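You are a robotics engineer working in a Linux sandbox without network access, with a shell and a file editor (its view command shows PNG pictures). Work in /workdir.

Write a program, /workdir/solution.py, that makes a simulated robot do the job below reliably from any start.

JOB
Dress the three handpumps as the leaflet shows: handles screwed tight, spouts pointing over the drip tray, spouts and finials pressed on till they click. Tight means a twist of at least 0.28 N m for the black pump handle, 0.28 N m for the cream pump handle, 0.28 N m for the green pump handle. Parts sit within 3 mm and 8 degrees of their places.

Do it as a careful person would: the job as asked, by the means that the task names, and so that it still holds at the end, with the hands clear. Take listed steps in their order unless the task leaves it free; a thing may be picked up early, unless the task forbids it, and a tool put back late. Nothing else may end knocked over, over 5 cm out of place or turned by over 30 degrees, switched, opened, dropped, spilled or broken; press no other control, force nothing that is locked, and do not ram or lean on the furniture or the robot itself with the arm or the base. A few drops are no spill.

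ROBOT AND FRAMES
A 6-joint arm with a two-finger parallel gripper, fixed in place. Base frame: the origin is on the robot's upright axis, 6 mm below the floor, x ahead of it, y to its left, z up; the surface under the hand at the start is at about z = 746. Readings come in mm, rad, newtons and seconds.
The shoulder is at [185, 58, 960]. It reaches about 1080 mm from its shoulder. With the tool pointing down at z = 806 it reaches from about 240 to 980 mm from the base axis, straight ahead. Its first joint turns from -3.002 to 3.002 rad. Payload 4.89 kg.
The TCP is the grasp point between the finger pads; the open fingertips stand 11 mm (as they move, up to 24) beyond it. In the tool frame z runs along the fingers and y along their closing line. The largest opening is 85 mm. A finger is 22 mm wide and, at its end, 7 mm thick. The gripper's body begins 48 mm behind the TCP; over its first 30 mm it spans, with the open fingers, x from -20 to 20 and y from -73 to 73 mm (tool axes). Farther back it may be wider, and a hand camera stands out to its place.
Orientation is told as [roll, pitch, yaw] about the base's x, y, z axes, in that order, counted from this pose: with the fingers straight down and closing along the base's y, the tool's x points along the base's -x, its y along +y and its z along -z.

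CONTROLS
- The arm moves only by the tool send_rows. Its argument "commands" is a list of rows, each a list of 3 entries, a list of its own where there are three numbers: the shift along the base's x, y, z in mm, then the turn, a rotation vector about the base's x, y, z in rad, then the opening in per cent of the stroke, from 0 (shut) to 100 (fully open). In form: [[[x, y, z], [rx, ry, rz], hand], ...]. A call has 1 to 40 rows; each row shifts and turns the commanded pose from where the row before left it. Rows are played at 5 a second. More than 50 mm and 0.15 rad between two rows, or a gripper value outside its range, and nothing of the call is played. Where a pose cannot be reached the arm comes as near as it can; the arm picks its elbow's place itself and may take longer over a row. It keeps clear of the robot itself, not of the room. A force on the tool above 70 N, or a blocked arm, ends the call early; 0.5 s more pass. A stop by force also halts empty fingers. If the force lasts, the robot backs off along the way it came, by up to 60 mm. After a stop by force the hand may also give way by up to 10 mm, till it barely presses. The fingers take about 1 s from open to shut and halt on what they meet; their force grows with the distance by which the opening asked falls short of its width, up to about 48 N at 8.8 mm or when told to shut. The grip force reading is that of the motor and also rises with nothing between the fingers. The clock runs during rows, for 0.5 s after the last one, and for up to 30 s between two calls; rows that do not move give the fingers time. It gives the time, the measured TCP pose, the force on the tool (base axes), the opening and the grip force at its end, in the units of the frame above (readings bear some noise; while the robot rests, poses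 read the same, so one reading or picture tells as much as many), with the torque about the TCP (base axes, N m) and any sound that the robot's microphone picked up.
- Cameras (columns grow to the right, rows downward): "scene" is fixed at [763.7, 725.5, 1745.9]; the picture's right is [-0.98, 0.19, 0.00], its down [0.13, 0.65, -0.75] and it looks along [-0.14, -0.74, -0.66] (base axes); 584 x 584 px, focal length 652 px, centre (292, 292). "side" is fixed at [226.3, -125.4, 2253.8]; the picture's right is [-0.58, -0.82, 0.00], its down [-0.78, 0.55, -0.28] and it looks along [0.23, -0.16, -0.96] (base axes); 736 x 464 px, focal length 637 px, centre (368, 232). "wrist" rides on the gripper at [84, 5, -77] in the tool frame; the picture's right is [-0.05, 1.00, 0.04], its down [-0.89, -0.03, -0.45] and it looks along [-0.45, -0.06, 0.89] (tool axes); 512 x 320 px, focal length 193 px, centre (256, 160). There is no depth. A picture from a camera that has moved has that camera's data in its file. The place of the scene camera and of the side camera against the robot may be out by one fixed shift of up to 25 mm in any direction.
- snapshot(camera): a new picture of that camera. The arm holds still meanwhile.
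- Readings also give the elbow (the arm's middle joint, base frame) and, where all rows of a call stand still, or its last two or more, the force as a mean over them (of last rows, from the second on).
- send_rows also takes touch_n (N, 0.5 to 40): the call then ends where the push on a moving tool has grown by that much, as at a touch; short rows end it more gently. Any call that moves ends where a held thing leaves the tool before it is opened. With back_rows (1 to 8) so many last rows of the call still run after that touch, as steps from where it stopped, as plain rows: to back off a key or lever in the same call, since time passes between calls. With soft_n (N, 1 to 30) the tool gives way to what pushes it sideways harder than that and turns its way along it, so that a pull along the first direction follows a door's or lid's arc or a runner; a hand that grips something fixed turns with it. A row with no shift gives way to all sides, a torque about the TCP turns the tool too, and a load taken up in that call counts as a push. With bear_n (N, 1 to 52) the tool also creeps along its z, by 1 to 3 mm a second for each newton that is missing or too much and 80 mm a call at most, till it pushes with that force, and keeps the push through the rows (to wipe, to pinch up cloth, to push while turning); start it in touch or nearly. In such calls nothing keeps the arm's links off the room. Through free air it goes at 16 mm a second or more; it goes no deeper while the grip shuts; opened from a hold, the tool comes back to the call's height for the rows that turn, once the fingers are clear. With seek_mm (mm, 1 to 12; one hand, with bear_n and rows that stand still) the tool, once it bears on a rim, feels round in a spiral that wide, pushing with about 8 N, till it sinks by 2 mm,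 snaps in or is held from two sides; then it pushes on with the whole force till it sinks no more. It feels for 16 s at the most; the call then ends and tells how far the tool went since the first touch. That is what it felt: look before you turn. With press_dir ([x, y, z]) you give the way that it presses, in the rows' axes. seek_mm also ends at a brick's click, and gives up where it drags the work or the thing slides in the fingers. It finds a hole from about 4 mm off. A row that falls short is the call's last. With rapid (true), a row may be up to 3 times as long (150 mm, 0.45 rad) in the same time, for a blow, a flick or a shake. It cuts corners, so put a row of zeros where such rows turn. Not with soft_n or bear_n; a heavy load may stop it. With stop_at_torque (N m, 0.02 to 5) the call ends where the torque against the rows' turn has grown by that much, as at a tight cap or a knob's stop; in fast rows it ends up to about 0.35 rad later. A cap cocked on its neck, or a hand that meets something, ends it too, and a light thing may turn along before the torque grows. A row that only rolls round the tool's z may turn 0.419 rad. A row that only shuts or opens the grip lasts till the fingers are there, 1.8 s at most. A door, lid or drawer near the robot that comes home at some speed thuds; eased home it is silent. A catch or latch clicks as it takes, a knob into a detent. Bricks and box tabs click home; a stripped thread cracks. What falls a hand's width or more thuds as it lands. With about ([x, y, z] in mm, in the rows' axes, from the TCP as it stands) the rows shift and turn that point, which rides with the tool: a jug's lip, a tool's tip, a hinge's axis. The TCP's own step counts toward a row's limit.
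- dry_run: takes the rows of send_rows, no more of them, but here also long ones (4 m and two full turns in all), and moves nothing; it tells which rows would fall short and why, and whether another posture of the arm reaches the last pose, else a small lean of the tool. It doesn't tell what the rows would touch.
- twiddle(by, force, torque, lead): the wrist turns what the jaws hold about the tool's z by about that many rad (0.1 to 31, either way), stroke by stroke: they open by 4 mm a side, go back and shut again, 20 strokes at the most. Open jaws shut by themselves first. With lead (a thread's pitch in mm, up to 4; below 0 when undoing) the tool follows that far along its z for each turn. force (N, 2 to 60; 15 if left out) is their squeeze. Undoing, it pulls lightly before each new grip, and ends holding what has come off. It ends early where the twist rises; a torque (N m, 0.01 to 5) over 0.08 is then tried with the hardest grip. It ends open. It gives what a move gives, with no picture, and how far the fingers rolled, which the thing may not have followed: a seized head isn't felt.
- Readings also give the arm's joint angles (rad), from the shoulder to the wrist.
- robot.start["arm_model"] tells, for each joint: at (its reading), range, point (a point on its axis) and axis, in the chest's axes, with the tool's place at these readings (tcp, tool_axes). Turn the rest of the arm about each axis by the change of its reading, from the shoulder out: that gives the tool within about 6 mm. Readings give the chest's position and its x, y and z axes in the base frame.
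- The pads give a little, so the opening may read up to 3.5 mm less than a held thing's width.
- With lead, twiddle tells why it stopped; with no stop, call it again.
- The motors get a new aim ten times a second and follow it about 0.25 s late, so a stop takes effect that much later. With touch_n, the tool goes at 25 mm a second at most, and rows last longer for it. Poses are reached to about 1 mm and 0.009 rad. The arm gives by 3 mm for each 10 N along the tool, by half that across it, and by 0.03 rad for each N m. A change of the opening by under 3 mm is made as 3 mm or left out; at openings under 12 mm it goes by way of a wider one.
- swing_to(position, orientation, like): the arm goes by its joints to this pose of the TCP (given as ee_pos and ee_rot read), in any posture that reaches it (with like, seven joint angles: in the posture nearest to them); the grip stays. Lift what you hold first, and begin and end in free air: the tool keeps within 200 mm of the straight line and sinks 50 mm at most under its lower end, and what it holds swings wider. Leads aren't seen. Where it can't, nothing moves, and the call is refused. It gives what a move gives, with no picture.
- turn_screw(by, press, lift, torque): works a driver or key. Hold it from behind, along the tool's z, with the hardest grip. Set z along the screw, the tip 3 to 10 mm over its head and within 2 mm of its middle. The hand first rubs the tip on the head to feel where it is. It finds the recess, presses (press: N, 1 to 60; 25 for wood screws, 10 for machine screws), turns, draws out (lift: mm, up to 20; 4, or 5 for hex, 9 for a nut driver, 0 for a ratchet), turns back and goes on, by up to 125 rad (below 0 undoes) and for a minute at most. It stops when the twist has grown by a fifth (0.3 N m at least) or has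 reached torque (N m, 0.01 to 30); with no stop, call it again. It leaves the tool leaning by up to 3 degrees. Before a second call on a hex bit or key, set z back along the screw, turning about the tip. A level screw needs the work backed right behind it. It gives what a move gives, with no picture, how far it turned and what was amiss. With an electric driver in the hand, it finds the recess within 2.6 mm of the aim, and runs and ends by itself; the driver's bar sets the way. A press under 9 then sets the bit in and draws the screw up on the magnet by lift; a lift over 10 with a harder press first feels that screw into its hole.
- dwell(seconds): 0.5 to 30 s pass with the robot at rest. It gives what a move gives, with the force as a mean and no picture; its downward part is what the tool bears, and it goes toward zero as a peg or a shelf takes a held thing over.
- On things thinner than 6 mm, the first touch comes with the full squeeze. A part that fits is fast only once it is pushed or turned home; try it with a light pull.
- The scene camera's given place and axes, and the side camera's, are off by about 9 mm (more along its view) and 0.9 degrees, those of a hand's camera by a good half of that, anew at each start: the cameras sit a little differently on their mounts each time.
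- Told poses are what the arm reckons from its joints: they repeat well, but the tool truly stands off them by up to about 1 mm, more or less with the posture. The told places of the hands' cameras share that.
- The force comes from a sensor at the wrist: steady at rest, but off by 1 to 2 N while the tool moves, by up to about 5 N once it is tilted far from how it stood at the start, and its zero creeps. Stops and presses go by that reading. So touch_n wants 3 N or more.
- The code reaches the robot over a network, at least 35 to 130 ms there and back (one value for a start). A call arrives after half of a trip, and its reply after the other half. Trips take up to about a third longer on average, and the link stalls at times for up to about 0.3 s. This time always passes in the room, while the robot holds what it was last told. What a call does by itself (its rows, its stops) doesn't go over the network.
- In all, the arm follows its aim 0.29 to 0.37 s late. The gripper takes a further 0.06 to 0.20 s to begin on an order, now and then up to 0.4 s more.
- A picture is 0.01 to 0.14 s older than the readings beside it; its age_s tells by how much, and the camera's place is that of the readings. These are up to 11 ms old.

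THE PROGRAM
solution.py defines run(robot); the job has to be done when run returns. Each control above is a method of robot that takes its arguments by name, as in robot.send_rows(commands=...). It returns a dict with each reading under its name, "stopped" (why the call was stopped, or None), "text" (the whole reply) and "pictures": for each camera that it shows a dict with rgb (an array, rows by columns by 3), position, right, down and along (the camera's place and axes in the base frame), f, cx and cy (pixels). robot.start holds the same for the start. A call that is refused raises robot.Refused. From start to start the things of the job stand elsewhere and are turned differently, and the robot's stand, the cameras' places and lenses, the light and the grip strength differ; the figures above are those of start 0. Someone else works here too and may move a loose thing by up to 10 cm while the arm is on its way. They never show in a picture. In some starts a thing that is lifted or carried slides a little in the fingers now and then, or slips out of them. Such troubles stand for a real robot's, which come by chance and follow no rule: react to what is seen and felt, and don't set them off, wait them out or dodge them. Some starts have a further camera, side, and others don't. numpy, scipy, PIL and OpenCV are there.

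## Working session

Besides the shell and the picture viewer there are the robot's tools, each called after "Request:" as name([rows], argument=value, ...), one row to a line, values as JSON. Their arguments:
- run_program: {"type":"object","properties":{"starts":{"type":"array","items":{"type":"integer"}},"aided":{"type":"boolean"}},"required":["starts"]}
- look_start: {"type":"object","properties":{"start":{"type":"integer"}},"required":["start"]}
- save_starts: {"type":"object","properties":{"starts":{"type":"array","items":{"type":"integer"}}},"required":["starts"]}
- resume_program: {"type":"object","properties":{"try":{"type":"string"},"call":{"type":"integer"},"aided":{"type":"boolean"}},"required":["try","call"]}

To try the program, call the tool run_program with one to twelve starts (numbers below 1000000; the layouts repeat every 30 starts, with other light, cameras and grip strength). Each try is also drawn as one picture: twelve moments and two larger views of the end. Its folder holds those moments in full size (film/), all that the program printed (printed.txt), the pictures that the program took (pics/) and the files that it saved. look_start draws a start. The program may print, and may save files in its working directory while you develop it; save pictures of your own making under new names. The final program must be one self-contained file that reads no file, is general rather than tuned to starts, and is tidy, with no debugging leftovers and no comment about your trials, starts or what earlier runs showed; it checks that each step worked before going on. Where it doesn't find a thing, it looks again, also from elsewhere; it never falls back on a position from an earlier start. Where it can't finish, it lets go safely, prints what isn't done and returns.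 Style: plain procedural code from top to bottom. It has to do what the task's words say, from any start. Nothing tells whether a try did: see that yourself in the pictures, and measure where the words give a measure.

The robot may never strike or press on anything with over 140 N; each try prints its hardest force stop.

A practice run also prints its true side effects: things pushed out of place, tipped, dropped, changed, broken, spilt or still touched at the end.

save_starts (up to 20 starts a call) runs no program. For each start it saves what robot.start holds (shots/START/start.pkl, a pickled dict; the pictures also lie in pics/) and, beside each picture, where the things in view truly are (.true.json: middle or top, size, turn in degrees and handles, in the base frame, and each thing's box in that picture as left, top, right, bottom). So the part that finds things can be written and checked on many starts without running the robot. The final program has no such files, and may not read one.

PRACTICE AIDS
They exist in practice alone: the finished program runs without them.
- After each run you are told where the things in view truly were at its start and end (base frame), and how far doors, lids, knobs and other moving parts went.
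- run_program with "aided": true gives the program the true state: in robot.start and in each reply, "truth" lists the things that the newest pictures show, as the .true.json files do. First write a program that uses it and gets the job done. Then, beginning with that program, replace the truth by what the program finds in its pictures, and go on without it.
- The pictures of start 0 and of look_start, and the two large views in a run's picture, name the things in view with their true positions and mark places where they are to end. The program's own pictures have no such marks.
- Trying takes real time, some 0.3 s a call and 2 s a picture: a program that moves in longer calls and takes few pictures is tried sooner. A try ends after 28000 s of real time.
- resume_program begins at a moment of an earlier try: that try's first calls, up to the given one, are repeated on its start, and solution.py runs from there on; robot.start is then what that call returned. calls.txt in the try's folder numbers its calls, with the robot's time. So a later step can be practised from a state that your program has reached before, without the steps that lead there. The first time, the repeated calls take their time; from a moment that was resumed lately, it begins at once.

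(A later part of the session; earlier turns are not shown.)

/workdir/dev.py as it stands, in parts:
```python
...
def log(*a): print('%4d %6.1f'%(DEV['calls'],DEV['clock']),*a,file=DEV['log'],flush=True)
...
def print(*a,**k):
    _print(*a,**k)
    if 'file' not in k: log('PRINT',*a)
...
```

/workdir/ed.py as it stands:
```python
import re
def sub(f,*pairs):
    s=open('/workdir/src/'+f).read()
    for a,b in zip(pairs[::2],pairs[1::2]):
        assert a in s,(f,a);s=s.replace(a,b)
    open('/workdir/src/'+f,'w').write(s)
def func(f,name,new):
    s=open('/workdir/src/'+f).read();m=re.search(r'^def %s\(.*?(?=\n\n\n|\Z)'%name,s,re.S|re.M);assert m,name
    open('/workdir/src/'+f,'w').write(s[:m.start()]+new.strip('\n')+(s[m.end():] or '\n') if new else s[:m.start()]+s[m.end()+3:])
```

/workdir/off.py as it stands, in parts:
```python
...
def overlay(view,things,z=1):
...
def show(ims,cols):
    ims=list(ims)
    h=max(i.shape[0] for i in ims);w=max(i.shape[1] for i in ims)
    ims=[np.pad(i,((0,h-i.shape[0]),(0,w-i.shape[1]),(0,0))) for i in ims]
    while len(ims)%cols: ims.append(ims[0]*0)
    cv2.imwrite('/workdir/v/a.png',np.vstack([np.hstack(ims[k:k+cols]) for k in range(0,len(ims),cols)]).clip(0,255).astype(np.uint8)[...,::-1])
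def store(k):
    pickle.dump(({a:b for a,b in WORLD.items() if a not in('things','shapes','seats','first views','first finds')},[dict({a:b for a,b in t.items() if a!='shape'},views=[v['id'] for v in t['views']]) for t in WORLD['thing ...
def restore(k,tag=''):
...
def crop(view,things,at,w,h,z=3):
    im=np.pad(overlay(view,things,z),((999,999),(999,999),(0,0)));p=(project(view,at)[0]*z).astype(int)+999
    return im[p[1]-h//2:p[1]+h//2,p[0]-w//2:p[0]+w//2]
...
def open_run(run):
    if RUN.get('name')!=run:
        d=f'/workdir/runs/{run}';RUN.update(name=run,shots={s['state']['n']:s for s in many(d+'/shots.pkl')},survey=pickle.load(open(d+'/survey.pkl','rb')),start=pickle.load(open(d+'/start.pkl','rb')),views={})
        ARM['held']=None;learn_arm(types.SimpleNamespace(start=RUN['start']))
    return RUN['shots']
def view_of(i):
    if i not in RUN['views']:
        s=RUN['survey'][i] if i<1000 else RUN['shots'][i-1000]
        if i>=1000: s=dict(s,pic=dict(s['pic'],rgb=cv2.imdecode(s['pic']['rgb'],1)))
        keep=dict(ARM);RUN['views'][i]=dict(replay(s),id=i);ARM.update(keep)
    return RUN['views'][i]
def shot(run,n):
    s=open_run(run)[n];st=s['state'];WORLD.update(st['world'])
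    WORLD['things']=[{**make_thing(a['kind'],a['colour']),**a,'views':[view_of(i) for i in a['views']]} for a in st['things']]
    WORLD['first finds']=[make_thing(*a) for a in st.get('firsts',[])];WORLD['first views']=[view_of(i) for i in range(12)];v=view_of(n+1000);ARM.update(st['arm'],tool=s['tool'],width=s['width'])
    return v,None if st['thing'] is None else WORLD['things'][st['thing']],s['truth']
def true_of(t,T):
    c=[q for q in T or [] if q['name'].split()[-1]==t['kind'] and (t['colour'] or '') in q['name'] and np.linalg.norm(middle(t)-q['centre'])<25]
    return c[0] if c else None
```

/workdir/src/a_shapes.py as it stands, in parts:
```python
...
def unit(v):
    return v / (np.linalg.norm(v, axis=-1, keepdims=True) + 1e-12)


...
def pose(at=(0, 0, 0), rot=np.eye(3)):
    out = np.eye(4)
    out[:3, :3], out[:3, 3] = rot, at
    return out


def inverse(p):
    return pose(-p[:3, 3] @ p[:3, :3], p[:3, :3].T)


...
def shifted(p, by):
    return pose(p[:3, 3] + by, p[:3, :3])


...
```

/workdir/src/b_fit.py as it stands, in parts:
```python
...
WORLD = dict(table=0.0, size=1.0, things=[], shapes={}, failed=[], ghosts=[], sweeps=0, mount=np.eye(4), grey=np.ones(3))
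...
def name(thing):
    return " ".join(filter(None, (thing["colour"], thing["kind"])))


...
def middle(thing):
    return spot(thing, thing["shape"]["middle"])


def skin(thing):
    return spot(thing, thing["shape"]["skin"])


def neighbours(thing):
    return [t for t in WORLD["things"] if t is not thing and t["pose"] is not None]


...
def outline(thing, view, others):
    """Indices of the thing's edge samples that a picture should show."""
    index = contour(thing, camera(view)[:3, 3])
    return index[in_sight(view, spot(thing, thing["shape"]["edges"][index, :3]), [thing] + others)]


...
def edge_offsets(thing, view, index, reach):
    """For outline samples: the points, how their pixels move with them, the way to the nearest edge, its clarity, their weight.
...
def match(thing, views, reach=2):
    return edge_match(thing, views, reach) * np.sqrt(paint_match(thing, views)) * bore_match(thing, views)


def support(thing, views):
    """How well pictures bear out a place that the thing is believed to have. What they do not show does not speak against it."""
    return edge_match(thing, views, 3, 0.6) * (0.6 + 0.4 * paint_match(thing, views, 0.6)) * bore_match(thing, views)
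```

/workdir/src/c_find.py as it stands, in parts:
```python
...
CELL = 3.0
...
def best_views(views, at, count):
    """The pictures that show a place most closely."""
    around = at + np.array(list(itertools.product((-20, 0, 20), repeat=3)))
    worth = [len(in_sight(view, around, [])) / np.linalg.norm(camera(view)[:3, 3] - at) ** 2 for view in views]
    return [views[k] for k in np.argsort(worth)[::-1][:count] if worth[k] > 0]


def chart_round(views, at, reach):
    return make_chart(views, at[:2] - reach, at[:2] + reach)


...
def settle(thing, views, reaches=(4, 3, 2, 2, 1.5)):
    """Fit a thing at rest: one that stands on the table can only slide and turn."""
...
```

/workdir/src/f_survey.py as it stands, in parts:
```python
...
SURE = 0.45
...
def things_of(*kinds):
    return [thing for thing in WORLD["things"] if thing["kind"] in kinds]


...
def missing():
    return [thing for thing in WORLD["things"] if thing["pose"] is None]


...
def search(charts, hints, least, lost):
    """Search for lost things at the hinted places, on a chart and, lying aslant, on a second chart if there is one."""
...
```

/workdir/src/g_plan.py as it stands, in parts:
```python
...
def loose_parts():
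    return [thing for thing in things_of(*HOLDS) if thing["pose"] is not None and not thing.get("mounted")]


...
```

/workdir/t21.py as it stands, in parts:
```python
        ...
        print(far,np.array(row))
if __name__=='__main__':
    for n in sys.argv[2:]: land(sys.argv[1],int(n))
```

```bash
cd /workdir && grep -v '    \. ' runs/046_start106/log.txt | cut -c1-200 | grep -v 'inhand\|check spout\|check collar\|check.*clip\|stayed' | head -90
```

```text
  34  103.8 FILL tray (0, 121.1, 6)
  34  103.8 PLAN finial ASIDE c1 12/12 hold (0, 0, 8) open 42/40 r 770 cpu 38
  36  139.2 check finial moved(tool) [ 0.2 -0.  -0. ] [-0. -0.  0.] edge 0.68 paint 0.92 TRUE-est(tool) [ 0.3  0.2 -0.2] tilt 0/0 yaw -67
  38  144.2 check finial moved(tool) [-0.  0.  0.] [-0. -0.  0.] edge 0.73 paint 0.95 TRUE-est(tool) [ 0.3  0.2 -0.2] tilt 0/0 yaw -67
  44  154.1 PRINT Trouble: INJECTED drop of finial 61 mm 13 deg.
  53  172.4 REVIEW [('finial', [562.0, -578.0, 760.0], 0.56)]
  53  172.4 PLAN finial ASIDE c31 39/54- hold (0, 0, 13) open 42/40 r 764 cpu 13
  55  193.6 check finial moved(tool) [ 0.3 -0.1  0.4] [ 0.2 -0.5  0.2] edge 0.74 paint 0.89 TRUE-est(tool) [ 0.7 -0.  -0.3] tilt 98/93 yaw -175
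  56  198.7 PRINT Trouble: the hand met something on its way down to the finial.
  65  216.3 REVIEW []
  65  216.3 PLAN finial ASIDE c8 15/15 hold (0, 0, 8) open 42/40 r 771 cpu 50
  67  250.1 check finial moved(tool) [-0.1  0.1 -0.4] [-0.   2.4 -0.1] edge 0.71 paint 0.92 TRUE-est(tool) [-0.8 -0.2  0.9] tilt 98/97 yaw -177
  70  256.3 check finial moved(tool) [ 0.1  0.3 -1. ] [-0.   0.4 -0.4] edge 0.75 paint 0.93 TRUE-est(tool) [-0.9 -0.5  1.8] tilt 98/97 yaw -177
  76  266.2 PRINT Trouble: INJECTED drop of finial 66 mm 16 deg.
  84  286.4 REVIEW [('finial', [611.0, -539.0, 759.0], 0.58)]
  84  286.4 PLAN finial ASIDE c8 15/15 hold (0, 0, 8) open 42/40 r 778 cpu 38
  86  324.2 check finial moved(tool) [ 0.   0.  -0.5] [-0.2  3.7 -2.6] edge 0.74 paint 0.92 TRUE-est(tool) [-0.5 -0.1  0.7] tilt 98/98 yaw -175
  88  329.1 check finial moved(tool) [-0.  -0.1 -0.4] [-0.   0.4 -0. ] edge 0.77 paint 0.83 TRUE-est(tool) [-0.5  0.   1.1] tilt 98/98 yaw -174
 109  376.3 REVIEW []
 109  376.3 PLAN tray seat c0 0/0 hold (0, -28, 14) open 20/18 r 447 cpu 2
 111  387.7 check tray moved(tool) [ 0.1  0.4 -0. ] [-0.  -0.  -0.1] edge 0.73 paint 0.95 TRUE-est(tool) [0.8 0.6 0.4] tilt 0/0 yaw 0
 113  392.4 check tray moved(tool) [ 0.   0.1 -0. ] [-0.  -0.  -0.1] edge 0.44 paint 0.93 
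 113  392.4 PRINT Trouble: the tray is not where it was.
 122  409.2 REVIEW [('tray', [386.0, -346.0, 758.0], 0.57)]
 122  409.2 PLAN tray seat c1 0/0 hold (0, 28, 14) open 20/18 r 502 cpu 0
 124  418.5 check tray moved(tool) [ 1.9 -0.1  0. ] [-0.  0.  0.] edge 0.65 paint 0.93 
 128  425.6 check tray moved(tool) [1.9 0.  0. ] [-0.  0.  0.] edge 0.64 paint 0.90 
 153  466.4 WALLS tray []
 170  506.8 WALLS tray [4.4]
 177  518.1 WALLS tray []
 191  540.8 WALLS tray []
 192  542.7 INSERTED tray [ 0.5  0.1 23.2] [ 0.2 -0.6 -0. ]
 192  542.7 PRINT Trouble: the tray did not go into its seat.
 207  571.8 REVIEW [('tray', [392.0, -342.0, 758.0], 0.55)]
 207  571.8 PLAN tray seat c4 12/12 hold (0, -28, 14) open 20/18 r 450 cpu 1
 209  582.2 check tray moved(tool) [ 2.3  0.2 -0.5] [-0.  0. -0.] edge 0.65 paint 0.95 
 211  586.9 check tray moved(tool) [ 1.6  0.  -0.3] [-0. -0. -0.] edge 0.50 paint 0.93 
 235  658.7 WALLS tray []
 252  698.4 WALLS tray []
 269  754.2 WALLS tray []
 270  756.0 INSERTED tray [ 0.4 -0.7 23.3] [-1.4  1.4  0.3]
 270  756.0 PRINT Trouble: the tray did not go into its seat.
 273  764.2 SLID tray [-0.3  0.  -0. ] 
 288  791.7 REVIEW []
 288  791.7 PLAN tray seat c4 12/12 hold (0, 28, 14) open 20/18 r 504 cpu 1
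 290  801.9 check tray moved(tool) [ 1.4 -0.1 -0.3] [0. 0. 0.] edge 0.70 paint 0.92 
 292  807.3 check tray moved(tool) [ 0.2  0.  -0.1] [ 0. -0.  0.] edge 0.56 paint 0.93 
 317  852.6 WALLS tray []
 332  890.4 WALLS tray [4.6]
 339  901.5 WALLS tray []
 355  932.4 WALLS tray []
 356  934.2 INSERTED tray [ 0.1 -0.5 23. ] [-0.2 -0.4  0.1]
 356  934.2 PRINT Trouble: the tray did not go into its seat.
 371  963.1 REVIEW [('tray', [326.0, -394.0, 758.0], 0.53)]
 371  963.1 PLAN tray seat c4 0/0 hold (-40, -28, 14) open 20/18 r 447 cpu 2
 373  973.5 check tray moved(tool) [0.4 0.1 0. ] [-0.  0. -0.] edge 0.78 paint 0.96 TRUE-est(tool) [0.6 0.2 0.4] tilt 0/0 yaw 0
 375  978.2 check tray moved(tool) [-0.1  0.1  0. ] [-0.  0.  0.] edge 0.62 paint 0.91 TRUE-est(tool) [0.7 0.1 0.4] tilt 0/0 yaw 0
 395 1019.3 WALLS tray [0.3 1. ]
 396 1020.5 INSERTED tray [0.9 0.7 2.1] [ 0.2 -0.2 -0. ]
 403 1040.3 LEVEL tray -0.0 0
 409 1055.0 LEVEL tray -0.1 0
 411 1058.2 FILL grid (0, 121.1, 10.3)
 411 1058.2 PLAN grid seat c3 0/0 hold (-55, 0, 23) open 30/28 r 739 cpu 0
 414 1064.3 check grid moved(tool) [ 0.4 -0.5 -0. ] [ 0.  -0.   0.2] edge 0.78 paint 0.96 TRUE-est(tool) [1.1 0.1 0.1] tilt 0/0 yaw -180
 416 1068.9 check grid moved(tool) [-0.2  0.1  0. ] [ 0.  -0.   0.1] edge 0.81 paint 0.85 TRUE-est(tool) [1.3 0.  0.1] tilt 0/0 yaw -180
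 432 1094.6 INSERTED grid [-1.   0.3  0.2] [-0.2  0.  -0.1]
 439 1111.7 LEVEL grid -0.1 0
 445 1125.7 LEVEL grid -0.2 0
 447 1128.9 FILL spout (-110, 55, 31.3)
 447 1128.9 PLAN spout seat c6 24/26 hold (0, 0, 38) open 28/26 r 598 cpu 24
 461 1180.6 WEIGHT 1.40
 477 1208.7 WALLS spout [-0.3  1.3]
 477 1208.7 INSERTED spout [0.1 0.6 2.7] [-0.2 -1.7 -0.1]
 483 1216.4 FILL spout (0, 55, 31.3)
 483 1216.4 PLAN spout seat c6 24/26 hold (0, 0, 38) open 28/26 r 700 cpu 15
 496 1256.8 WEIGHT 1.90
 510 1277.2 WALLS spout [-0.9  0.6]
 510 1277.2 INSERTED spout [-0.5  0.1  2.2] [-0.3  0.2 -0.1]
 517 1286.5 FILL spout (110, 55, 31.3)
 517 1286.5 PLAN spout seat c7 24/25 hold (0, 0, 38) open 28/26 r 804 cpu 5
 530 1317.5 WEIGHT 1.40
 546 1345.2 WALLS spout [-1.2  0.3]
 546 1345.2 INSERTED spout [0.2 0.  3. ] [-0.3  1.4 -0.3]
 554 1356.1 FILL collar (-110, 0, 29.8)
 554 1356.1 PLAN collar seat c5 33-/33- hold (0, 0, 5) open 70/68 r 466 cpu 25
 572 1420.3 INSERTED collar [-0.  -0.3  0.2] [-0.1  0.1  0.1]
 575 1423.9 FILL collar (0, 0, 29.8)
 575 1423.9 PLAN collar seat c5 33/33 hold (0, 0, 5) open 70/68 r 950 cpu 19
 594 1485.9 INSERTED collar [0.1 0.1 0.3] [ 0.3 -0.1  0.1]
 597 1489.5 FILL collar (110, 0, 29.8)
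```

View /workdir/runs/046_start106/film.png

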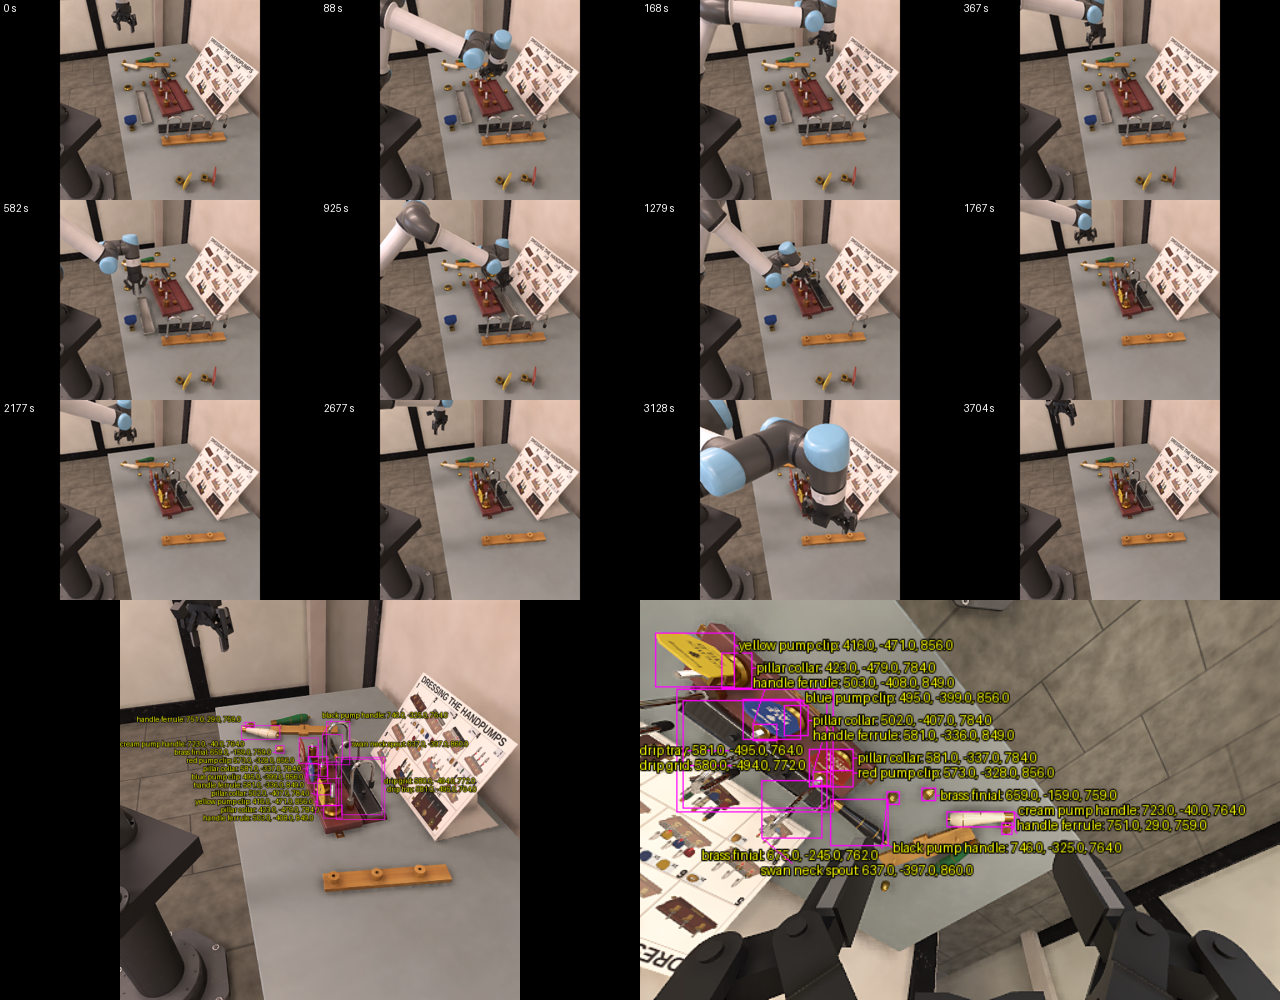

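```bash
cd /workdir && grep -v '    \. ' runs/046_start106/log.txt | cut -c1-250 | grep -v 'inhand\|check spout\|check collar\|check.*clip\|stayed' | sed -n '91,140p'; cat t44.py
```

```text
 597 1489.5 PLAN collar seat c16 29/29 hold (0, 0, 5) open 70/68 r 801 cpu 20
 614 1546.3 INSERTED collar [-0.5 -0.  -0.1] [0.3 0.2 0.1]
 617 1549.9 FILL red clip (-110, 0, 74.7)
 617 1549.9 PLAN red clip seat c0 0/0 hold (0, -35.5, 52) open 21/19 r 834 cpu 0
 628 1571.0 PRINT Trouble: INJECTED drop of red clip 48 mm 26 deg.
 637 1592.0 REVIEW [('red clip', [108.0, -799.0, 784.0], 0.59)]
 637 1592.0 PLAN red clip seat c0 0/0 hold (0, -35.5, 52) open 21/19 r 821 cpu 0
 653 1630.4 INSERTED red clip [ 0.6 -0.1  0.1] [-0.2  0.1 -0.3]
 656 1634.3 FILL blue clip (0, 0, 74.7)
 656 1634.3 PLAN blue clip seat c0 0/0 hold (0, -35.5, 52) open 21/19 r 400 cpu 0
 674 1672.4 INSERTED blue clip [ 0.1 -0.2  0.2] [-0.1 -0.1  0.1]
 677 1675.9 FILL yellow clip (110, 0, 74.7)
 677 1675.9 PLAN yellow clip seat c0 0/0 hold (0, -35.5, 52) open 21/19 r 744 cpu 0
 694 1711.0 INSERTED yellow clip [ 0.7 -0.6 -0.1] [ 0.  -0.1 -0. ]
 697 1714.4 FILL ferrule (-110, 0, 90.8)
 697 1714.4 PLAN ferrule seat c0 0/0 hold (0, 0, 14) open 43/41 r 701 cpu 1
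 700 1724.4 check ferrule moved(tool) [-0.  -0.2  0. ] [-0. -0. -0.] edge 0.76 paint 0.80 TRUE-est(tool) [-0.1  0.1  0.5] tilt 0/0 yaw -168
 702 1729.1 check ferrule moved(tool) [-0.1 -0.1 -0. ] [-0. -0. -0.] edge 0.77 paint 0.89 TRUE-est(tool) [-0.   0.2  0.6] tilt 0/0 yaw -168
 708 1738.5 PRINT Trouble: INJECTED drop of ferrule 31 mm 13 deg.
 755 1852.2 REVIEW [('ferrule', None, 0.27)]
 755 1852.2 PLAN ferrule seat c1 0/0 hold (0, 0, 14) open 43/41 r 618 cpu 4
 757 1862.7 check ferrule moved(tool) [-0.2  0.  -0. ] [-0. -0. -0.] edge 0.82 paint 0.80 TRUE-est(tool) [-0.2 -0.1  0.5] tilt 0/0 yaw 130
 759 1867.4 check ferrule moved(tool) [-0.1  0.  -0. ] [-0. -0. -0.] edge 0.82 paint 0.92 TRUE-est(tool) [-0.  -0.1  0.5] tilt 0/0 yaw 130
 771 1888.8 INSERTED ferrule [-0.2 -0.3  0.1] [-0.2  0.2 -0.4]
 821 2015.0 REVIEW [('ferrule', None, 0.24)]
 821 2015.0 FILL ferrule (0, 0, 90.8)
 859 2100.1 REVIEW [('ferrule', None, 0.28)]
 859 2100.1 PLAN ferrule seat c0 0/0 hold (0, 0, 14) open 43/41 r 568 cpu 0
 861 2114.3 check ferrule moved(tool) [ 0.2 -0.   0. ] [ 0. -0. -0.] edge 0.73 paint 0.87 TRUE-est(tool) [ 0.9 -0.2  0.5] tilt 0/0 yaw -175
 863 2122.0 check ferrule moved(tool) [-0.  0.  0.] [ 0. -0. -0.] edge 0.84 paint 0.91 TRUE-est(tool) [ 0.9 -0.2  0.5] tilt 0/0 yaw -175
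 876 2147.2 INSERTED ferrule [ 0.7 -0.8  0.1] [-0.2  0.  -0. ]
 919 2245.5 REVIEW [('ferrule', None, 0.22)]
 919 2245.5 FILL ferrule (110, 0, 90.8)
 958 2341.0 REVIEW [('ferrule', None, 0.29)]
 958 2341.0 PLAN False
 958 2341.0 PRINT Trouble: no such part lies where the hand can take it.
1004 2471.9 REVIEW [('ferrule', None, 0.24)]
1004 2471.9 PLAN False
1004 2471.9 PRINT Trouble: no such part lies where the hand can take it.
1042 2557.0 REVIEW [('ferrule', None, 0.25)]
1042 2557.0 PLAN False
1042 2557.0 PRINT Trouble: no such part lies where the hand can take it.
1081 2659.0 REVIEW [('ferrule', None, 0.22)]
1081 2659.0 PLAN False
1081 2659.0 PRINT Trouble: no such part lies where the hand can take it.
1120 2755.2 REVIEW [('ferrule', None, 0.24)]
1120 2755.2 PLAN False
1120 2755.2 PRINT Trouble: no such part lies where the hand can take it.
1159 2858.5 REVIEW [('ferrule', None, 0.21)]
1159 2858.5 PLAN False
from off import *
import off,collections
R='045_start102'
S=open_run(R)
v,t,T=shot(R,min(n for n in S if n>843));t=loose_parts()[0];print(t['pose'],t['score'],t['views'] and match(t,t['views']))
out=unit((middle(t)-ARM['base'])*[1,1,0]);print('axis.out',t['pose'][:3,2]@out)
sc=scenery(neighbours(t))
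G=grips(t,HOLDS['finial']);print(len(G))
for p in sorted(G,key=lambda p:-posture(p['tool'])[1])[:40]:
    op=p['width']+9;tool=p['tool'];a,s,_=posture(tool)
    print(p['hold'][0],'%.0f'%p['cost'],tool[:3,2],'yz %.2f xz %.2f'%(tool[2,1],tool[2,0]),a,'%.0f'%s,reachable(tool,.4),'low %.1f'%(lowest(tool,op)-WORLD['table']),squeeze(tool,op,p['grip'],t,sc),hand_gaps(tool,op,sc['cloud']).min().round())
```

```bash
cd /workdir && export OMP_NUM_THREADS=1 OPENBLAS_NUM_THREADS=1 && cat > t53.py <<'E'
from off import *
R='046_start106';S=open_run(R);ns=[n for n in sorted(S) if 708<n<756]
print(ns)
v,t,T=shot(R,ns[-4])
V=[view_of(n+1000) for n in ns[:-3]]
at=np.array([751,29,759.])
for n in ns:
    print(n,S[n]['tool'][:3,3].round(),[(q['centre'],q['tilt'],q['yaw']) for q in S[n]['truth'] if 'ferrule' in q['name'] and q['tilt']>20 or 'cream' in q['name']])
print([(name(t),middle(t).round()) for t in loose_parts()])
print([middle(t).round() for t in (shot(R,ns[-1]),loose_parts())[1] if t['kind']=='ferrule'],WORLD['ghosts'])
show([crop(v,loose_parts(),at,400,300,4) for v in best_views(V,at,6)],3)
E
python3 t53.py
```

```text
[713, 715, 717, 719, 721, 723, 725, 727, 729, 731, 733, 735, 737, 739, 741, 743, 745, 747, 749, 751, 753, 755]
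713 [ 754.   41. 1009.] [([751.0, 29.0, 759.0], 90, 94.0), ([723.0, -40.0, 764.0], 87, 2.0)]
715 [ 718.   30. 1006.] [([751.0, 29.0, 759.0], 90, 94.0), ([723.0, -40.0, 764.0], 87, 2.0)]
717 [ 767.   38. 1010.] [([751.0, 29.0, 759.0], 90, 94.0), ([723.0, -40.0, 764.0], 87, 2.0)]
719 [826. -11. 994.] [([751.0, 29.0, 759.0], 90, 94.0), ([723.0, -40.0, 764.0], 87, 2.0)]
721 [686. -56. 977.] [([751.0, 29.0, 759.0], 90, 94.0), ([723.0, -40.0, 764.0], 87, 2.0)]
723 [665. 114. 977.] [([751.0, 29.0, 759.0], 90, 94.0), ([723.0, -40.0, 764.0], 87, 2.0)]
725 [810. 106. 995.] [([751.0, 29.0, 759.0], 90, 94.0), ([723.0, -40.0, 764.0], 87, 2.0)]
727 [ 776.   83. 1113.] [([751.0, 29.0, 759.0], 90, 94.0), ([723.0, -40.0, 764.0], 87, 2.0)]
729 [ 770. -122. 1113.] [([751.0, 29.0, 759.0], 90, 94.0), ([723.0, -40.0, 764.0], 87, 2.0)]
731 [ 707. -316. 1113.] [([751.0, 29.0, 759.0], 90, 94.0), ([723.0, -40.0, 764.0], 87, 2.0)]
733 [ 592. -484. 1112.] [([751.0, 29.0, 759.0], 90, 94.0), ([723.0, -40.0, 764.0], 87, 2.0)]
735 [ 435. -615. 1113.] [([751.0, 29.0, 759.0], 90, 94.0), ([723.0, -40.0, 764.0], 87, 2.0)]
737 [ 248. -695. 1113.] [([751.0, 29.0, 759.0], 90, 94.0), ([723.0, -40.0, 764.0], 87, 2.0)]
739 [  44. -720. 1113.] [([751.0, 29.0, 759.0], 90, 94.0), ([723.0, -40.0, 764.0], 87, 2.0)]
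741 [  91. -500. 1112.] [([751.0, 29.0, 759.0], 90, 94.0), ([723.0, -40.0, 764.0], 87, 2.0)]
743 [ 286. -446. 1113.] [([751.0, 29.0, 759.0], 90, 94.0), ([723.0, -40.0, 764.0], 87, 2.0)]
745 [ 444. -321. 1113.] [([751.0, 29.0, 759.0], 90, 94.0), ([723.0, -40.0, 764.0], 87, 2.0)]
747 [ 539. -144. 1112.] [([751.0, 29.0, 759.0], 90, 94.0), ([723.0, -40.0, 764.0], 87, 2.0)]
749 [ 557.   57. 1113.] [([751.0, 29.0, 759.0], 90, 94.0), ([723.0, -40.0, 764.0], 87, 2.0)]
751 [750.  -2. 866.] [([751.0, 29.0, 759.0], 90, 94.0), ([723.0, -40.0, 764.0], 87, 2.0)]
753 [761.  20. 868.] [([751.0, 29.0, 759.0], 90, 94.0), ([723.0, -40.0, 764.0], 87, 2.0)]
755 [754.  50. 866.] [([751.0, 29.0, 759.0], 90, 94.0), ([723.0, -40.0, 764.0], 87, 2.0)]
[('ferrule', array([ 573., -243.,  762.])), ('finial', array([ 675., -244.,  762.])), ('ferrule', array([678., -31., 762.])), ('finial', array([ 972., -295.,  762.])), ('finial', array([ 660., -159.,  760.])), ('black handle', array([ 747., -326.,  763.])), ('cream handle', array([727., -41., 764.])), ('green handle', array([855., -98., 764.]))]
[array([ 573., -243.,  762.]), array([678., -31., 762.]), array([752.,  24., 764.])] [array([ 561.54, -577.57,  759.14])]
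```

View /workdir/v/a.png

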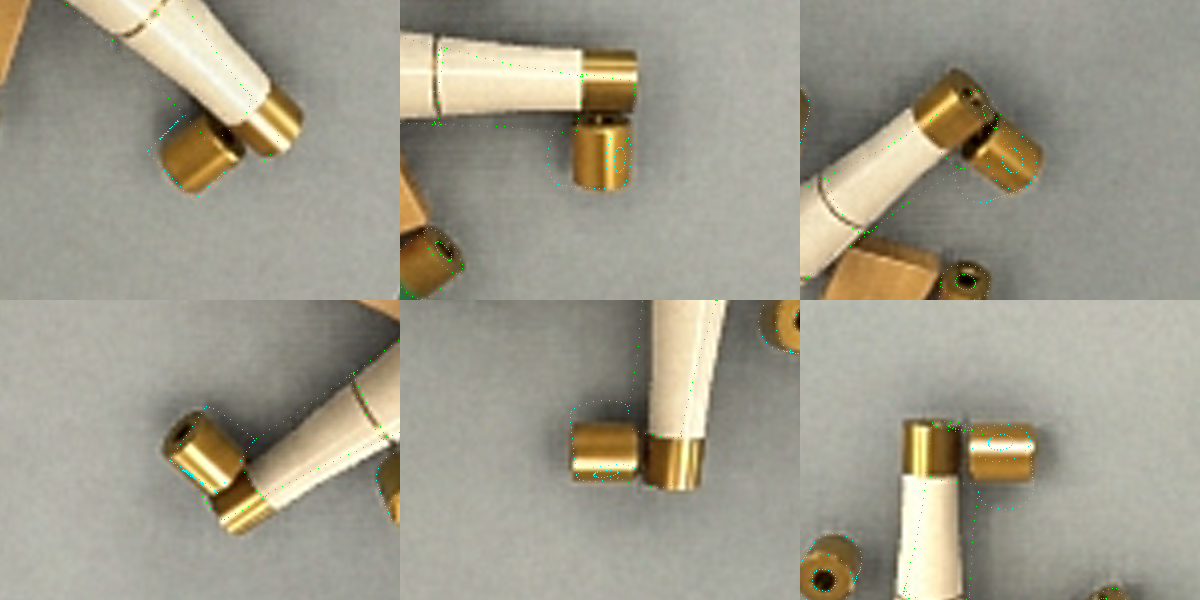

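```bash
cd /workdir && export OMP_NUM_THREADS=1 OPENBLAS_NUM_THREADS=1 && cat > /tmp/e.py <<'E'
from ed import *
func('f_survey.py','forget_unseen','''def follow_nudge(thing, views):
    """Fit a thing afresh, and keep the new place if it suits the pictures clearly better."""
    before, was = dict(thing), support(thing, views)
    settle(thing, views, (8, 7, 6, 5, 4, 3, 2, 2))
    if support(thing, views) < was + 0.07:
        thing.update(before)


def forget_unseen(chart):
    """Check the loose things on a chart against its pictures. Those in doubt lose their places, which are given as hints."""
    hints = []
    for thing in neighbours(None):
        inside = np.abs((middle(thing)[:2] - chart["low"]) / CELL - np.array(chart["shape"]) / 2) < np.array(chart["shape"]) / 2 - 15
        if thing["kind"] in ("plinth", "leaflet") or thing.get("mounted") or not inside.all():
            continue
        views = best_views(chart["views"], middle(thing), 5)
        if thing.get("doubted") or support(thing, views) < 0.4:
            hints.append(dict(thing, prior=1.25 if thing["score"] > SURE else 1.05))
            WORLD["ghosts"] += [middle(thing)] * int(thing["score"] <= SURE)
            thing.update(pose=None, doubted=False)
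        else:
            follow_nudge(thing, views)
    return hints
''')
E
PYTHONPATH=. python3 /tmp/e.py; cat > t53.py <<'E'
from off import *
R='046_start106';S=open_run(R)
v,t,T=shot(R,717)
V=[view_of(n+1000) for n in (713,715,717)]
b=[t['pose'] for t in WORLD['things']]
th=[t for t in WORLD['things'] if t.get('doubted')][0]
ch=chart_round(V,th['last'],240);t0=time.time()
h=forget_unseen(ch);print(time.time()-t0);search([ch],h,SURE,missing())
print([(name(t),t['pose'] is not None and middle(t).round(),round(float(t['score']),2)) for t,p in zip(WORLD['things'],b) if t['pose'] is not p])
E
python3 t53.py
cat > t54.py <<'E'
"""follow_nudge on all look_again calls: how often does it change things, and for the better?"""
from off import *
import re,off
for d in sorted(glob.glob('runs/04[0-6]_start*'))[int(sys.argv[1])::2]:
    R=d[5:];S=open_run(R);L=open(d+'/log.txt').read().splitlines()
    ns=sorted(S)
    for l in [l for l in L if 'REVIEW' in l][:7]:
        n=int(l.split()[0]);g=[]
        for m in ns[::-1]:
            if m<=n:
                if S[m]['state']['tag'] or g and g[-1]-m>4: break
                g.append(m)
        g=g[::-1][:3]
        if len(g)<3: continue
        try: v,t,T=shot(R,g[-1])
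        except Exception as e: continue
        V=[view_of(m+1000) for m in g];th=[t for t in WORLD['things'] if t.get('doubted') and 'last' in t]
        if not th: continue
        b=[dict(t) for t in WORLD['things']];forget_unseen(chart_round(V,th[0]['last'],240))
        for t,p in zip(WORLD['things'],b):
            if t['pose'] is not None and t['pose'] is not p['pose']:
                q=true_of(t,T);print(R,g[-1],name(t),'moved %.1f'%np.linalg.norm(skin(t)-skin(p),axis=1).max(),q and ((q['centre']-middle(p)).round(1),(q['centre']-middle(t)).round(1)),flush=True)
E
python3 t54.py 0 > v/o0.txt 2>&1 & python3 t54.py 1 > v/o1.txt 2>&1; wait; cat v/o0.txt v/o1.txt | cut -c1-160
```

```text
0.1470320224761963
[('ferrule', array([750.,  29., 759.]), 0.47), ('cream handle', array([723., -40., 764.]), 0.54)]
040_start68 290 spout rack moved 2.7 None
040_start68 290 finial moved 1.8 (array([ 1.1,  0.7, -0.7]), array([ 0.2,  2.3, -0.7]))
040_start77 208 spout rack moved 2.8 None
040_start81 53 blue clip moved 3.8 (array([ -0.6,   0.2, -13.5]), array([  2.4,  -2. , -13.5]))
040_start81 69 blue clip moved 4.3 (array([ -0.6,   0.2, -13.5]), array([  2.6,  -2.4, -13.5]))
040_start81 149 blue clip moved 3.6 (array([ -0.9,  -0.9, -13.5]), array([  2.2,  -1.7, -13.5]))
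040_start81 149 blue clip moved 3.6 (array([ -0.9,  -0.9, -13.5]), array([  2.2,  -1.7, -13.5]))
040_start81 149 blue clip moved 3.6 (array([ -0.9,  -0.9, -13.5]), array([  2.2,  -1.7, -13.5]))
040_start81 149 blue clip moved 3.6 (array([ -0.9,  -0.9, -13.5]), array([  2.2,  -1.7, -13.5]))
042_start87 710 finial moved 1.8 None
043_start100 206 blue clip moved 1.6 (array([-0.3,  0.8, -0.3]), array([ 1.1,  1.1, -0.3]))
043_start98 567 finial moved 1.4 None
040_start79 85 spout moved 2.3 None
040_start86 83 ferrule moved 2.2 (array([ 0.2, -1. , -0.4]), array([ 0.5,  1.2, -0.4]))
040_start86 286 finial moved 1.9 None
042_start89 246 spout rack moved 3.7 None
042_start89 395 spout rack moved 3.3 None
043_start103 59 finial moved 1.4 (array([ 0.7, -1.5, -0. ]), array([ 1.3, -0.3, -0. ]))
043_start99 82 grid moved 2.0 (array([0.8, 0.5, 0.2]), array([ 0.4, -0.8,  0.2]))
043_start99 109 finial moved 1.4 None
046_start106 109 finial moved 1.3 (array([-0.1, -1. ,  0.1]), array([-0.3,  0.2,  0.1]))
046_start108 294 black handle moved 5.4 (array([ 2.2, -1.5, -0.3]), array([-0.4, -1.1, -0.3]))
046_start108 421 black handle moved 3.7 (array([ 2.2, -1.5, -0.3]), array([ 0.3, -0.4,  0.3]))
046_start108 488 black handle moved 3.2 None
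046_start108 507 black handle moved 3.5 (array([ 2.2, -1.5, -0.3]), array([ 0.6,  0. , -0.4]))
046_start108 562 black handle moved 3.0 (array([ 2.2, -1.5, -0.3]), array([ 1.1,  0.6, -0.1]))
046_start108 577 finial moved 1.2 (array([-0.8, -1. , -0. ]), array([-0.6,  0.3, -0. ]))
046_start108 577 black handle moved 3.0 (array([ 2.2, -1.5, -0.3]), array([ 1. ,  0.5, -0.2]))
046_start112 56 finial moved 1.7 None
```

```bash
cd /workdir && export OMP_NUM_THREADS=1 OPENBLAS_NUM_THREADS=1 && cat > t55.py <<'E'
from off import *
def ends(thing,views,reach=3,unseen=.5):
    out=[]
    L=thing['shape']['corners'][:,0].max();E=thing['shape']['edges']
    for sgn in(-1,1):
        good=total=0
        for view in views:
            index=outline(thing,view,neighbours(thing));index=index[(sgn*E[index,0]>L-8)&(np.abs(unit(E[index,3:6])[:,0])<.5)]
            if len(index)>4:
                _,_,offset,clarity,length=edge_offsets(thing,view,index,reach)
                good+=(length*clarity*np.exp(-(offset/(.6*reach))**2)).sum();total+=length.sum()
        out.append((good+25*unseen)/(total+25))
    return np.array(out)
if __name__=='__main__':
  for d in sorted(glob.glob('runs/04[2-6]_start*'))[int(sys.argv[1])::2]:
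    R=d[5:];S=open_run(R);n=min(S)
    if n>60: continue
    v,t,T=shot(R,n)
    for t in things_of('tray','grid'):
        V=best_views(WORLD['first views'],middle(t),3);p=t['pose'];s='%s %s %.2f %s |'%(R,t['kind'],match(t,V),ends(t,V))
        for x in (-70,-30,-12,12,30,70):
            t['pose']=p@pose(X*x);settle(t,V);s+=' %3.0f:%.2f/%.2f'%((inverse(p)@t['pose'])[0,3],match(t,V),ends(t,V).mean())
        t['pose']=p;print(s)
E
python3 t55.py 0 > v/o0.txt 2>&1 & python3 t55.py 1 > v/o1.txt 2>&1; wait; cat v/o0.txt v/o1.txt | sort -k2,2 -s | cut -c10-160
cat > t53.py <<'E'
from t55 import *
R='046_start106';S=open_run(R);print([n for n in S if 112<n<130])
v,t,T=shot(R,124);V=t['views'];print(match(t,V),ends(t,V),[q for q in T if 'tray' in q['name']])
show([crop(v,[t],middle(t),600,450,2) for v in V]+[overlay(view_of(1124),[t]),overlay(view_of(1128),[t])],3)
for n in (1124,1128): print(ends(t,[view_of(n)]))
t['pose']=shifted(t['pose'],np.array([326-386,-394+346,0]));settle(t,V,(8,7,6,5,4,3,2,2));print(middle(t),match(t,V),ends(t,V))
E
python3 t53.py
```

```text
87 grid 0.59 [0.73 0.58] | -75:0.41/0.35 -32:0.47/0.32 -10:0.50/0.17  13:0.48/0.19  28:0.43/0.16  75:0.33/0.16
91 grid 0.57 [0.59 0.63] | -74:0.41/0.27 -36:0.44/0.25 -10:0.48/0.18  13:0.46/0.17  26:0.43/0.20  68:0.37/0.23
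95 grid 0.64 [0.69 0.78] | -71:0.35/0.19 -33:0.45/0.17 -12:0.51/0.18  12:0.53/0.22  26:0.48/0.18  73:0.40/0.26
100 grid 0.51 [0.61 0.59] | -73:0.34/0.20 -27:0.43/0.14 -12:0.47/0.20  12:0.46/0.15  30:0.41/0.13  73:0.33/0.19
102 grid 0.61 [0.74 0.74] | -68:0.38/0.23 -30:0.44/0.27  -0:0.61/0.75  14:0.45/0.14  32:0.40/0.21  77:0.32/0.20
104 grid 0.60 [0.67 0.71] | -70:0.37/0.14 -28:0.45/0.17 -10:0.51/0.32  -0:0.61/0.70  26:0.43/0.16  75:0.35/0.31
98 grid 0.74 [0.78 0.78] | -71:0.46/0.29 -29:0.55/0.22 -10:0.60/0.23  11:0.61/0.27  27:0.56/0.20  72:0.49/0.27
105 grid 0.71 [0.79 0.57] | -68:0.49/0.25 -30:0.55/0.18  -9:0.61/0.26  15:0.59/0.22  29:0.57/0.27  71:0.48/0.23
107 grid 0.71 [0.71 0.77] | -71:0.44/0.21 -31:0.53/0.19 -13:0.59/0.22  10:0.60/0.22  30:0.55/0.17  71:0.44/0.18
109 grid 0.63 [0.66 0.76] | -67:0.36/0.18 -29:0.45/0.20 -14:0.49/0.22   0:0.63/0.71  31:0.45/0.16  69:0.38/0.16
111 grid 0.62 [0.6 0.7] | -72:0.40/0.21 -28:0.47/0.18  -0:0.62/0.64  -0:0.62/0.65  28:0.48/0.17  71:0.38/0.15
89 grid 0.66 [0.73 0.75] | -70:0.41/0.20 -31:0.50/0.19 -12:0.55/0.19  12:0.56/0.20  31:0.53/0.18  71:0.50/0.28
92 grid 0.58 [0.72 0.67] | -70:0.41/0.19 -27:0.47/0.20 -12:0.49/0.22   0:0.61/0.71  36:0.45/0.26  81:0.38/0.32
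94 grid 0.64 [0.68 0.73] | -70:0.36/0.20 -29:0.47/0.19 -12:0.53/0.22   0:0.66/0.73  30:0.48/0.15  73:0.39/0.19
96 grid 0.68 [0.78 0.66] | -72:0.44/0.19 -30:0.50/0.17  -0:0.68/0.72  13:0.53/0.23  27:0.49/0.19  70:0.39/0.21
101 grid 0.70 [0.77 0.68] | -69:0.44/0.17 -31:0.52/0.16 -12:0.57/0.22   9:0.58/0.21  30:0.51/0.18  68:0.41/0.17
103 grid 0.49 [0.55 0.48] | -68:0.36/0.19 -28:0.43/0.23 -14:0.45/0.19  14:0.44/0.16  26:0.43/0.19  69:0.40/0.17
97 grid 0.65 [0.53 0.74] | -74:0.44/0.23 -28:0.49/0.16 -11:0.55/0.30  13:0.52/0.18  27:0.48/0.20  69:0.39/0.29
99 grid 0.63 [0.67 0.72] | -73:0.37/0.20 -31:0.47/0.19 -13:0.53/0.20   0:0.66/0.69  31:0.50/0.18  77:0.39/0.23
106 grid 0.65 [0.79 0.75] | -74:0.43/0.24 -29:0.49/0.20  -9:0.54/0.24  13:0.52/0.25  27:0.48/0.20  68:0.38/0.23
108 grid 0.51 [0.71 0.68] | -70:0.34/0.22 -28:0.39/0.17 -11:0.42/0.18  11:0.42/0.25  29:0.38/0.17  72:0.32/0.21
110 grid 0.59 [0.77 0.56] | -74:0.38/0.23 -31:0.44/0.14  -0:0.60/0.69  14:0.47/0.17  28:0.43/0.15  71:0.34/0.16
112 grid 0.63 [0.75 0.7 ] | -69:0.42/0.20 -31:0.49/0.16 -12:0.53/0.13  21:0.51/0.32  39:0.49/0.31  70:0.42/0.29
87 tray 0.46 [0.53 0.47] | -69:0.34/0.08 -31:0.39/0.08  -9:0.44/0.24   2:0.48/0.48  33:0.40/0.09  68:0.36/0.09
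91 tray 0.50 [0.52 0.45] | -64:0.36/0.11 -31:0.42/0.10  -7:0.51/0.53   0:0.51/0.49  32:0.42/0.09  70:0.35/0.08
95 tray 0.50 [0.63 0.56] | -70:0.35/0.21 -38:0.37/0.10  -4:0.48/0.49   1:0.49/0.59  30:0.37/0.09  71:0.30/0.07
100 tray 0.40 [0.36 0.49] | -72:0.26/0.07 -35:0.31/0.08 -12:0.39/0.36   2:0.40/0.40  31:0.32/0.07  68:0.30/0.19
102 tray 0.53 [0.57 0.52] | -73:0.34/0.08 -26:0.42/0.08  -2:0.51/0.50  10:0.47/0.28  30:0.42/0.09  67:0.41/0.12
104 tray 0.52 [0.56 0.56] | -73:0.35/0.08 -35:0.42/0.15  -4:0.51/0.50   3:0.52/0.54  27:0.45/0.11  70:0.40/0.10
98 tray 0.63 [0.64 0.61] | -72:0.40/0.08 -19:0.52/0.13  -1:0.62/0.58   3:0.61/0.56  27:0.51/0.11  70:0.46/0.11
105 tray 0.54 [0.47 0.56] | -65:0.41/0.16 -35:0.45/0.18  -6:0.50/0.28   5:0.51/0.36  32:0.44/0.09  75:0.37/0.07
107 tray 0.61 [0.52 0.55] | -70:0.45/0.17 -26:0.52/0.15  -1:0.61/0.52   2:0.61/0.54  16:0.55/0.25  69:0.47/0.14
109 tray 0.59 [0.64 0.55] | -77:0.38/0.17 -30:0.45/0.08  -0:0.57/0.59   6:0.52/0.42  28:0.46/0.11  69:0.42/0.09
111 tray 0.54 [0.54 0.63] | -74:0.38/0.11 -37:0.43/0.13  -0:0.53/0.58   3:0.52/0.54  22:0.45/0.16  76:0.38/0.13
89 tray 0.53 [0.53 0.51] | -79:0.33/0.08 -35:0.41/0.10 -13:0.49/0.38   5:0.49/0.33  33:0.41/0.07  75:0.36/0.06
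92 tray 0.38 [0.42 0.5 ] | -70:0.27/0.07 -31:0.30/0.07  -3:0.39/0.47  10:0.35/0.30  15:0.35/0.27  73:0.26/0.07
94 tray 0.56 [0.61 0.58] | -69:0.45/0.34 -26:0.49/0.31  -2:0.55/0.54   2:0.56/0.56  29:0.48/0.21  68:0.43/0.19
96 tray 0.59 [0.55 0.58] | -58:0.43/0.19 -38:0.47/0.27  -1:0.58/0.53   3:0.58/0.55  35:0.47/0.10  71:0.42/0.10
101 tray 0.51 [0.43 0.53] | -74:0.37/0.09 -27:0.43/0.10  -5:0.49/0.37   4:0.50/0.45  24:0.44/0.09  69:0.39/0.07
103 tray 0.44 [0.52 0.58] | -78:0.28/0.08 -37:0.33/0.09 -12:0.40/0.36  12:0.39/0.26  24:0.37/0.16  73:0.32/0.08
97 tray 0.49 [0.59 0.55] | -76:0.34/0.30 -28:0.41/0.29 -10:0.42/0.24   2:0.48/0.54  33:0.39/0.08  71:0.35/0.09
99 tray 0.55 [0.59 0.62] | -72:0.36/0.08 -35:0.41/0.09  -0:0.54/0.60  12:0.49/0.29  42:0.45/0.17  73:0.42/0.14
106 tray 0.60 [0.59 0.64] | -70:0.44/0.11 -30:0.48/0.10  -4:0.56/0.54   0:0.58/0.59  27:0.46/0.08  70:0.38/0.08
108 tray 0.57 [0.57 0.59] | -71:0.41/0.09 -35:0.45/0.10  -2:0.54/0.47  11:0.51/0.31  27:0.47/0.13  72:0.40/0.09
110 tray 0.45 [0.38 0.46] | -66:0.34/0.11 -31:0.38/0.11  -2:0.44/0.42   4:0.43/0.36  36:0.35/0.12  74:0.31/0.10
112 tray 0.42 [0.44 0.43] | -74:0.31/0.08 -39:0.35/0.17  -4:0.40/0.39   4:0.42/0.38  26:0.36/0.08  69:0.31/0.07
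[113, 118, 120, 122, 124, 128]
0.45618932268665474 [0.05 0.09] [{'name': 'drip tray', 'centre': [326.0, -394.0, 758.0], 'size': [290.0, 56.0, 21.0], 'yaw': -141.0, 'tilt': 0, 'foot_top_z': [747.0, 769.0]}]
[0.5  0.31]
[0.5 0.5]
[ 325.59 -394.35  758.35] 0.6968925971689964 [0.64 0.55]
```

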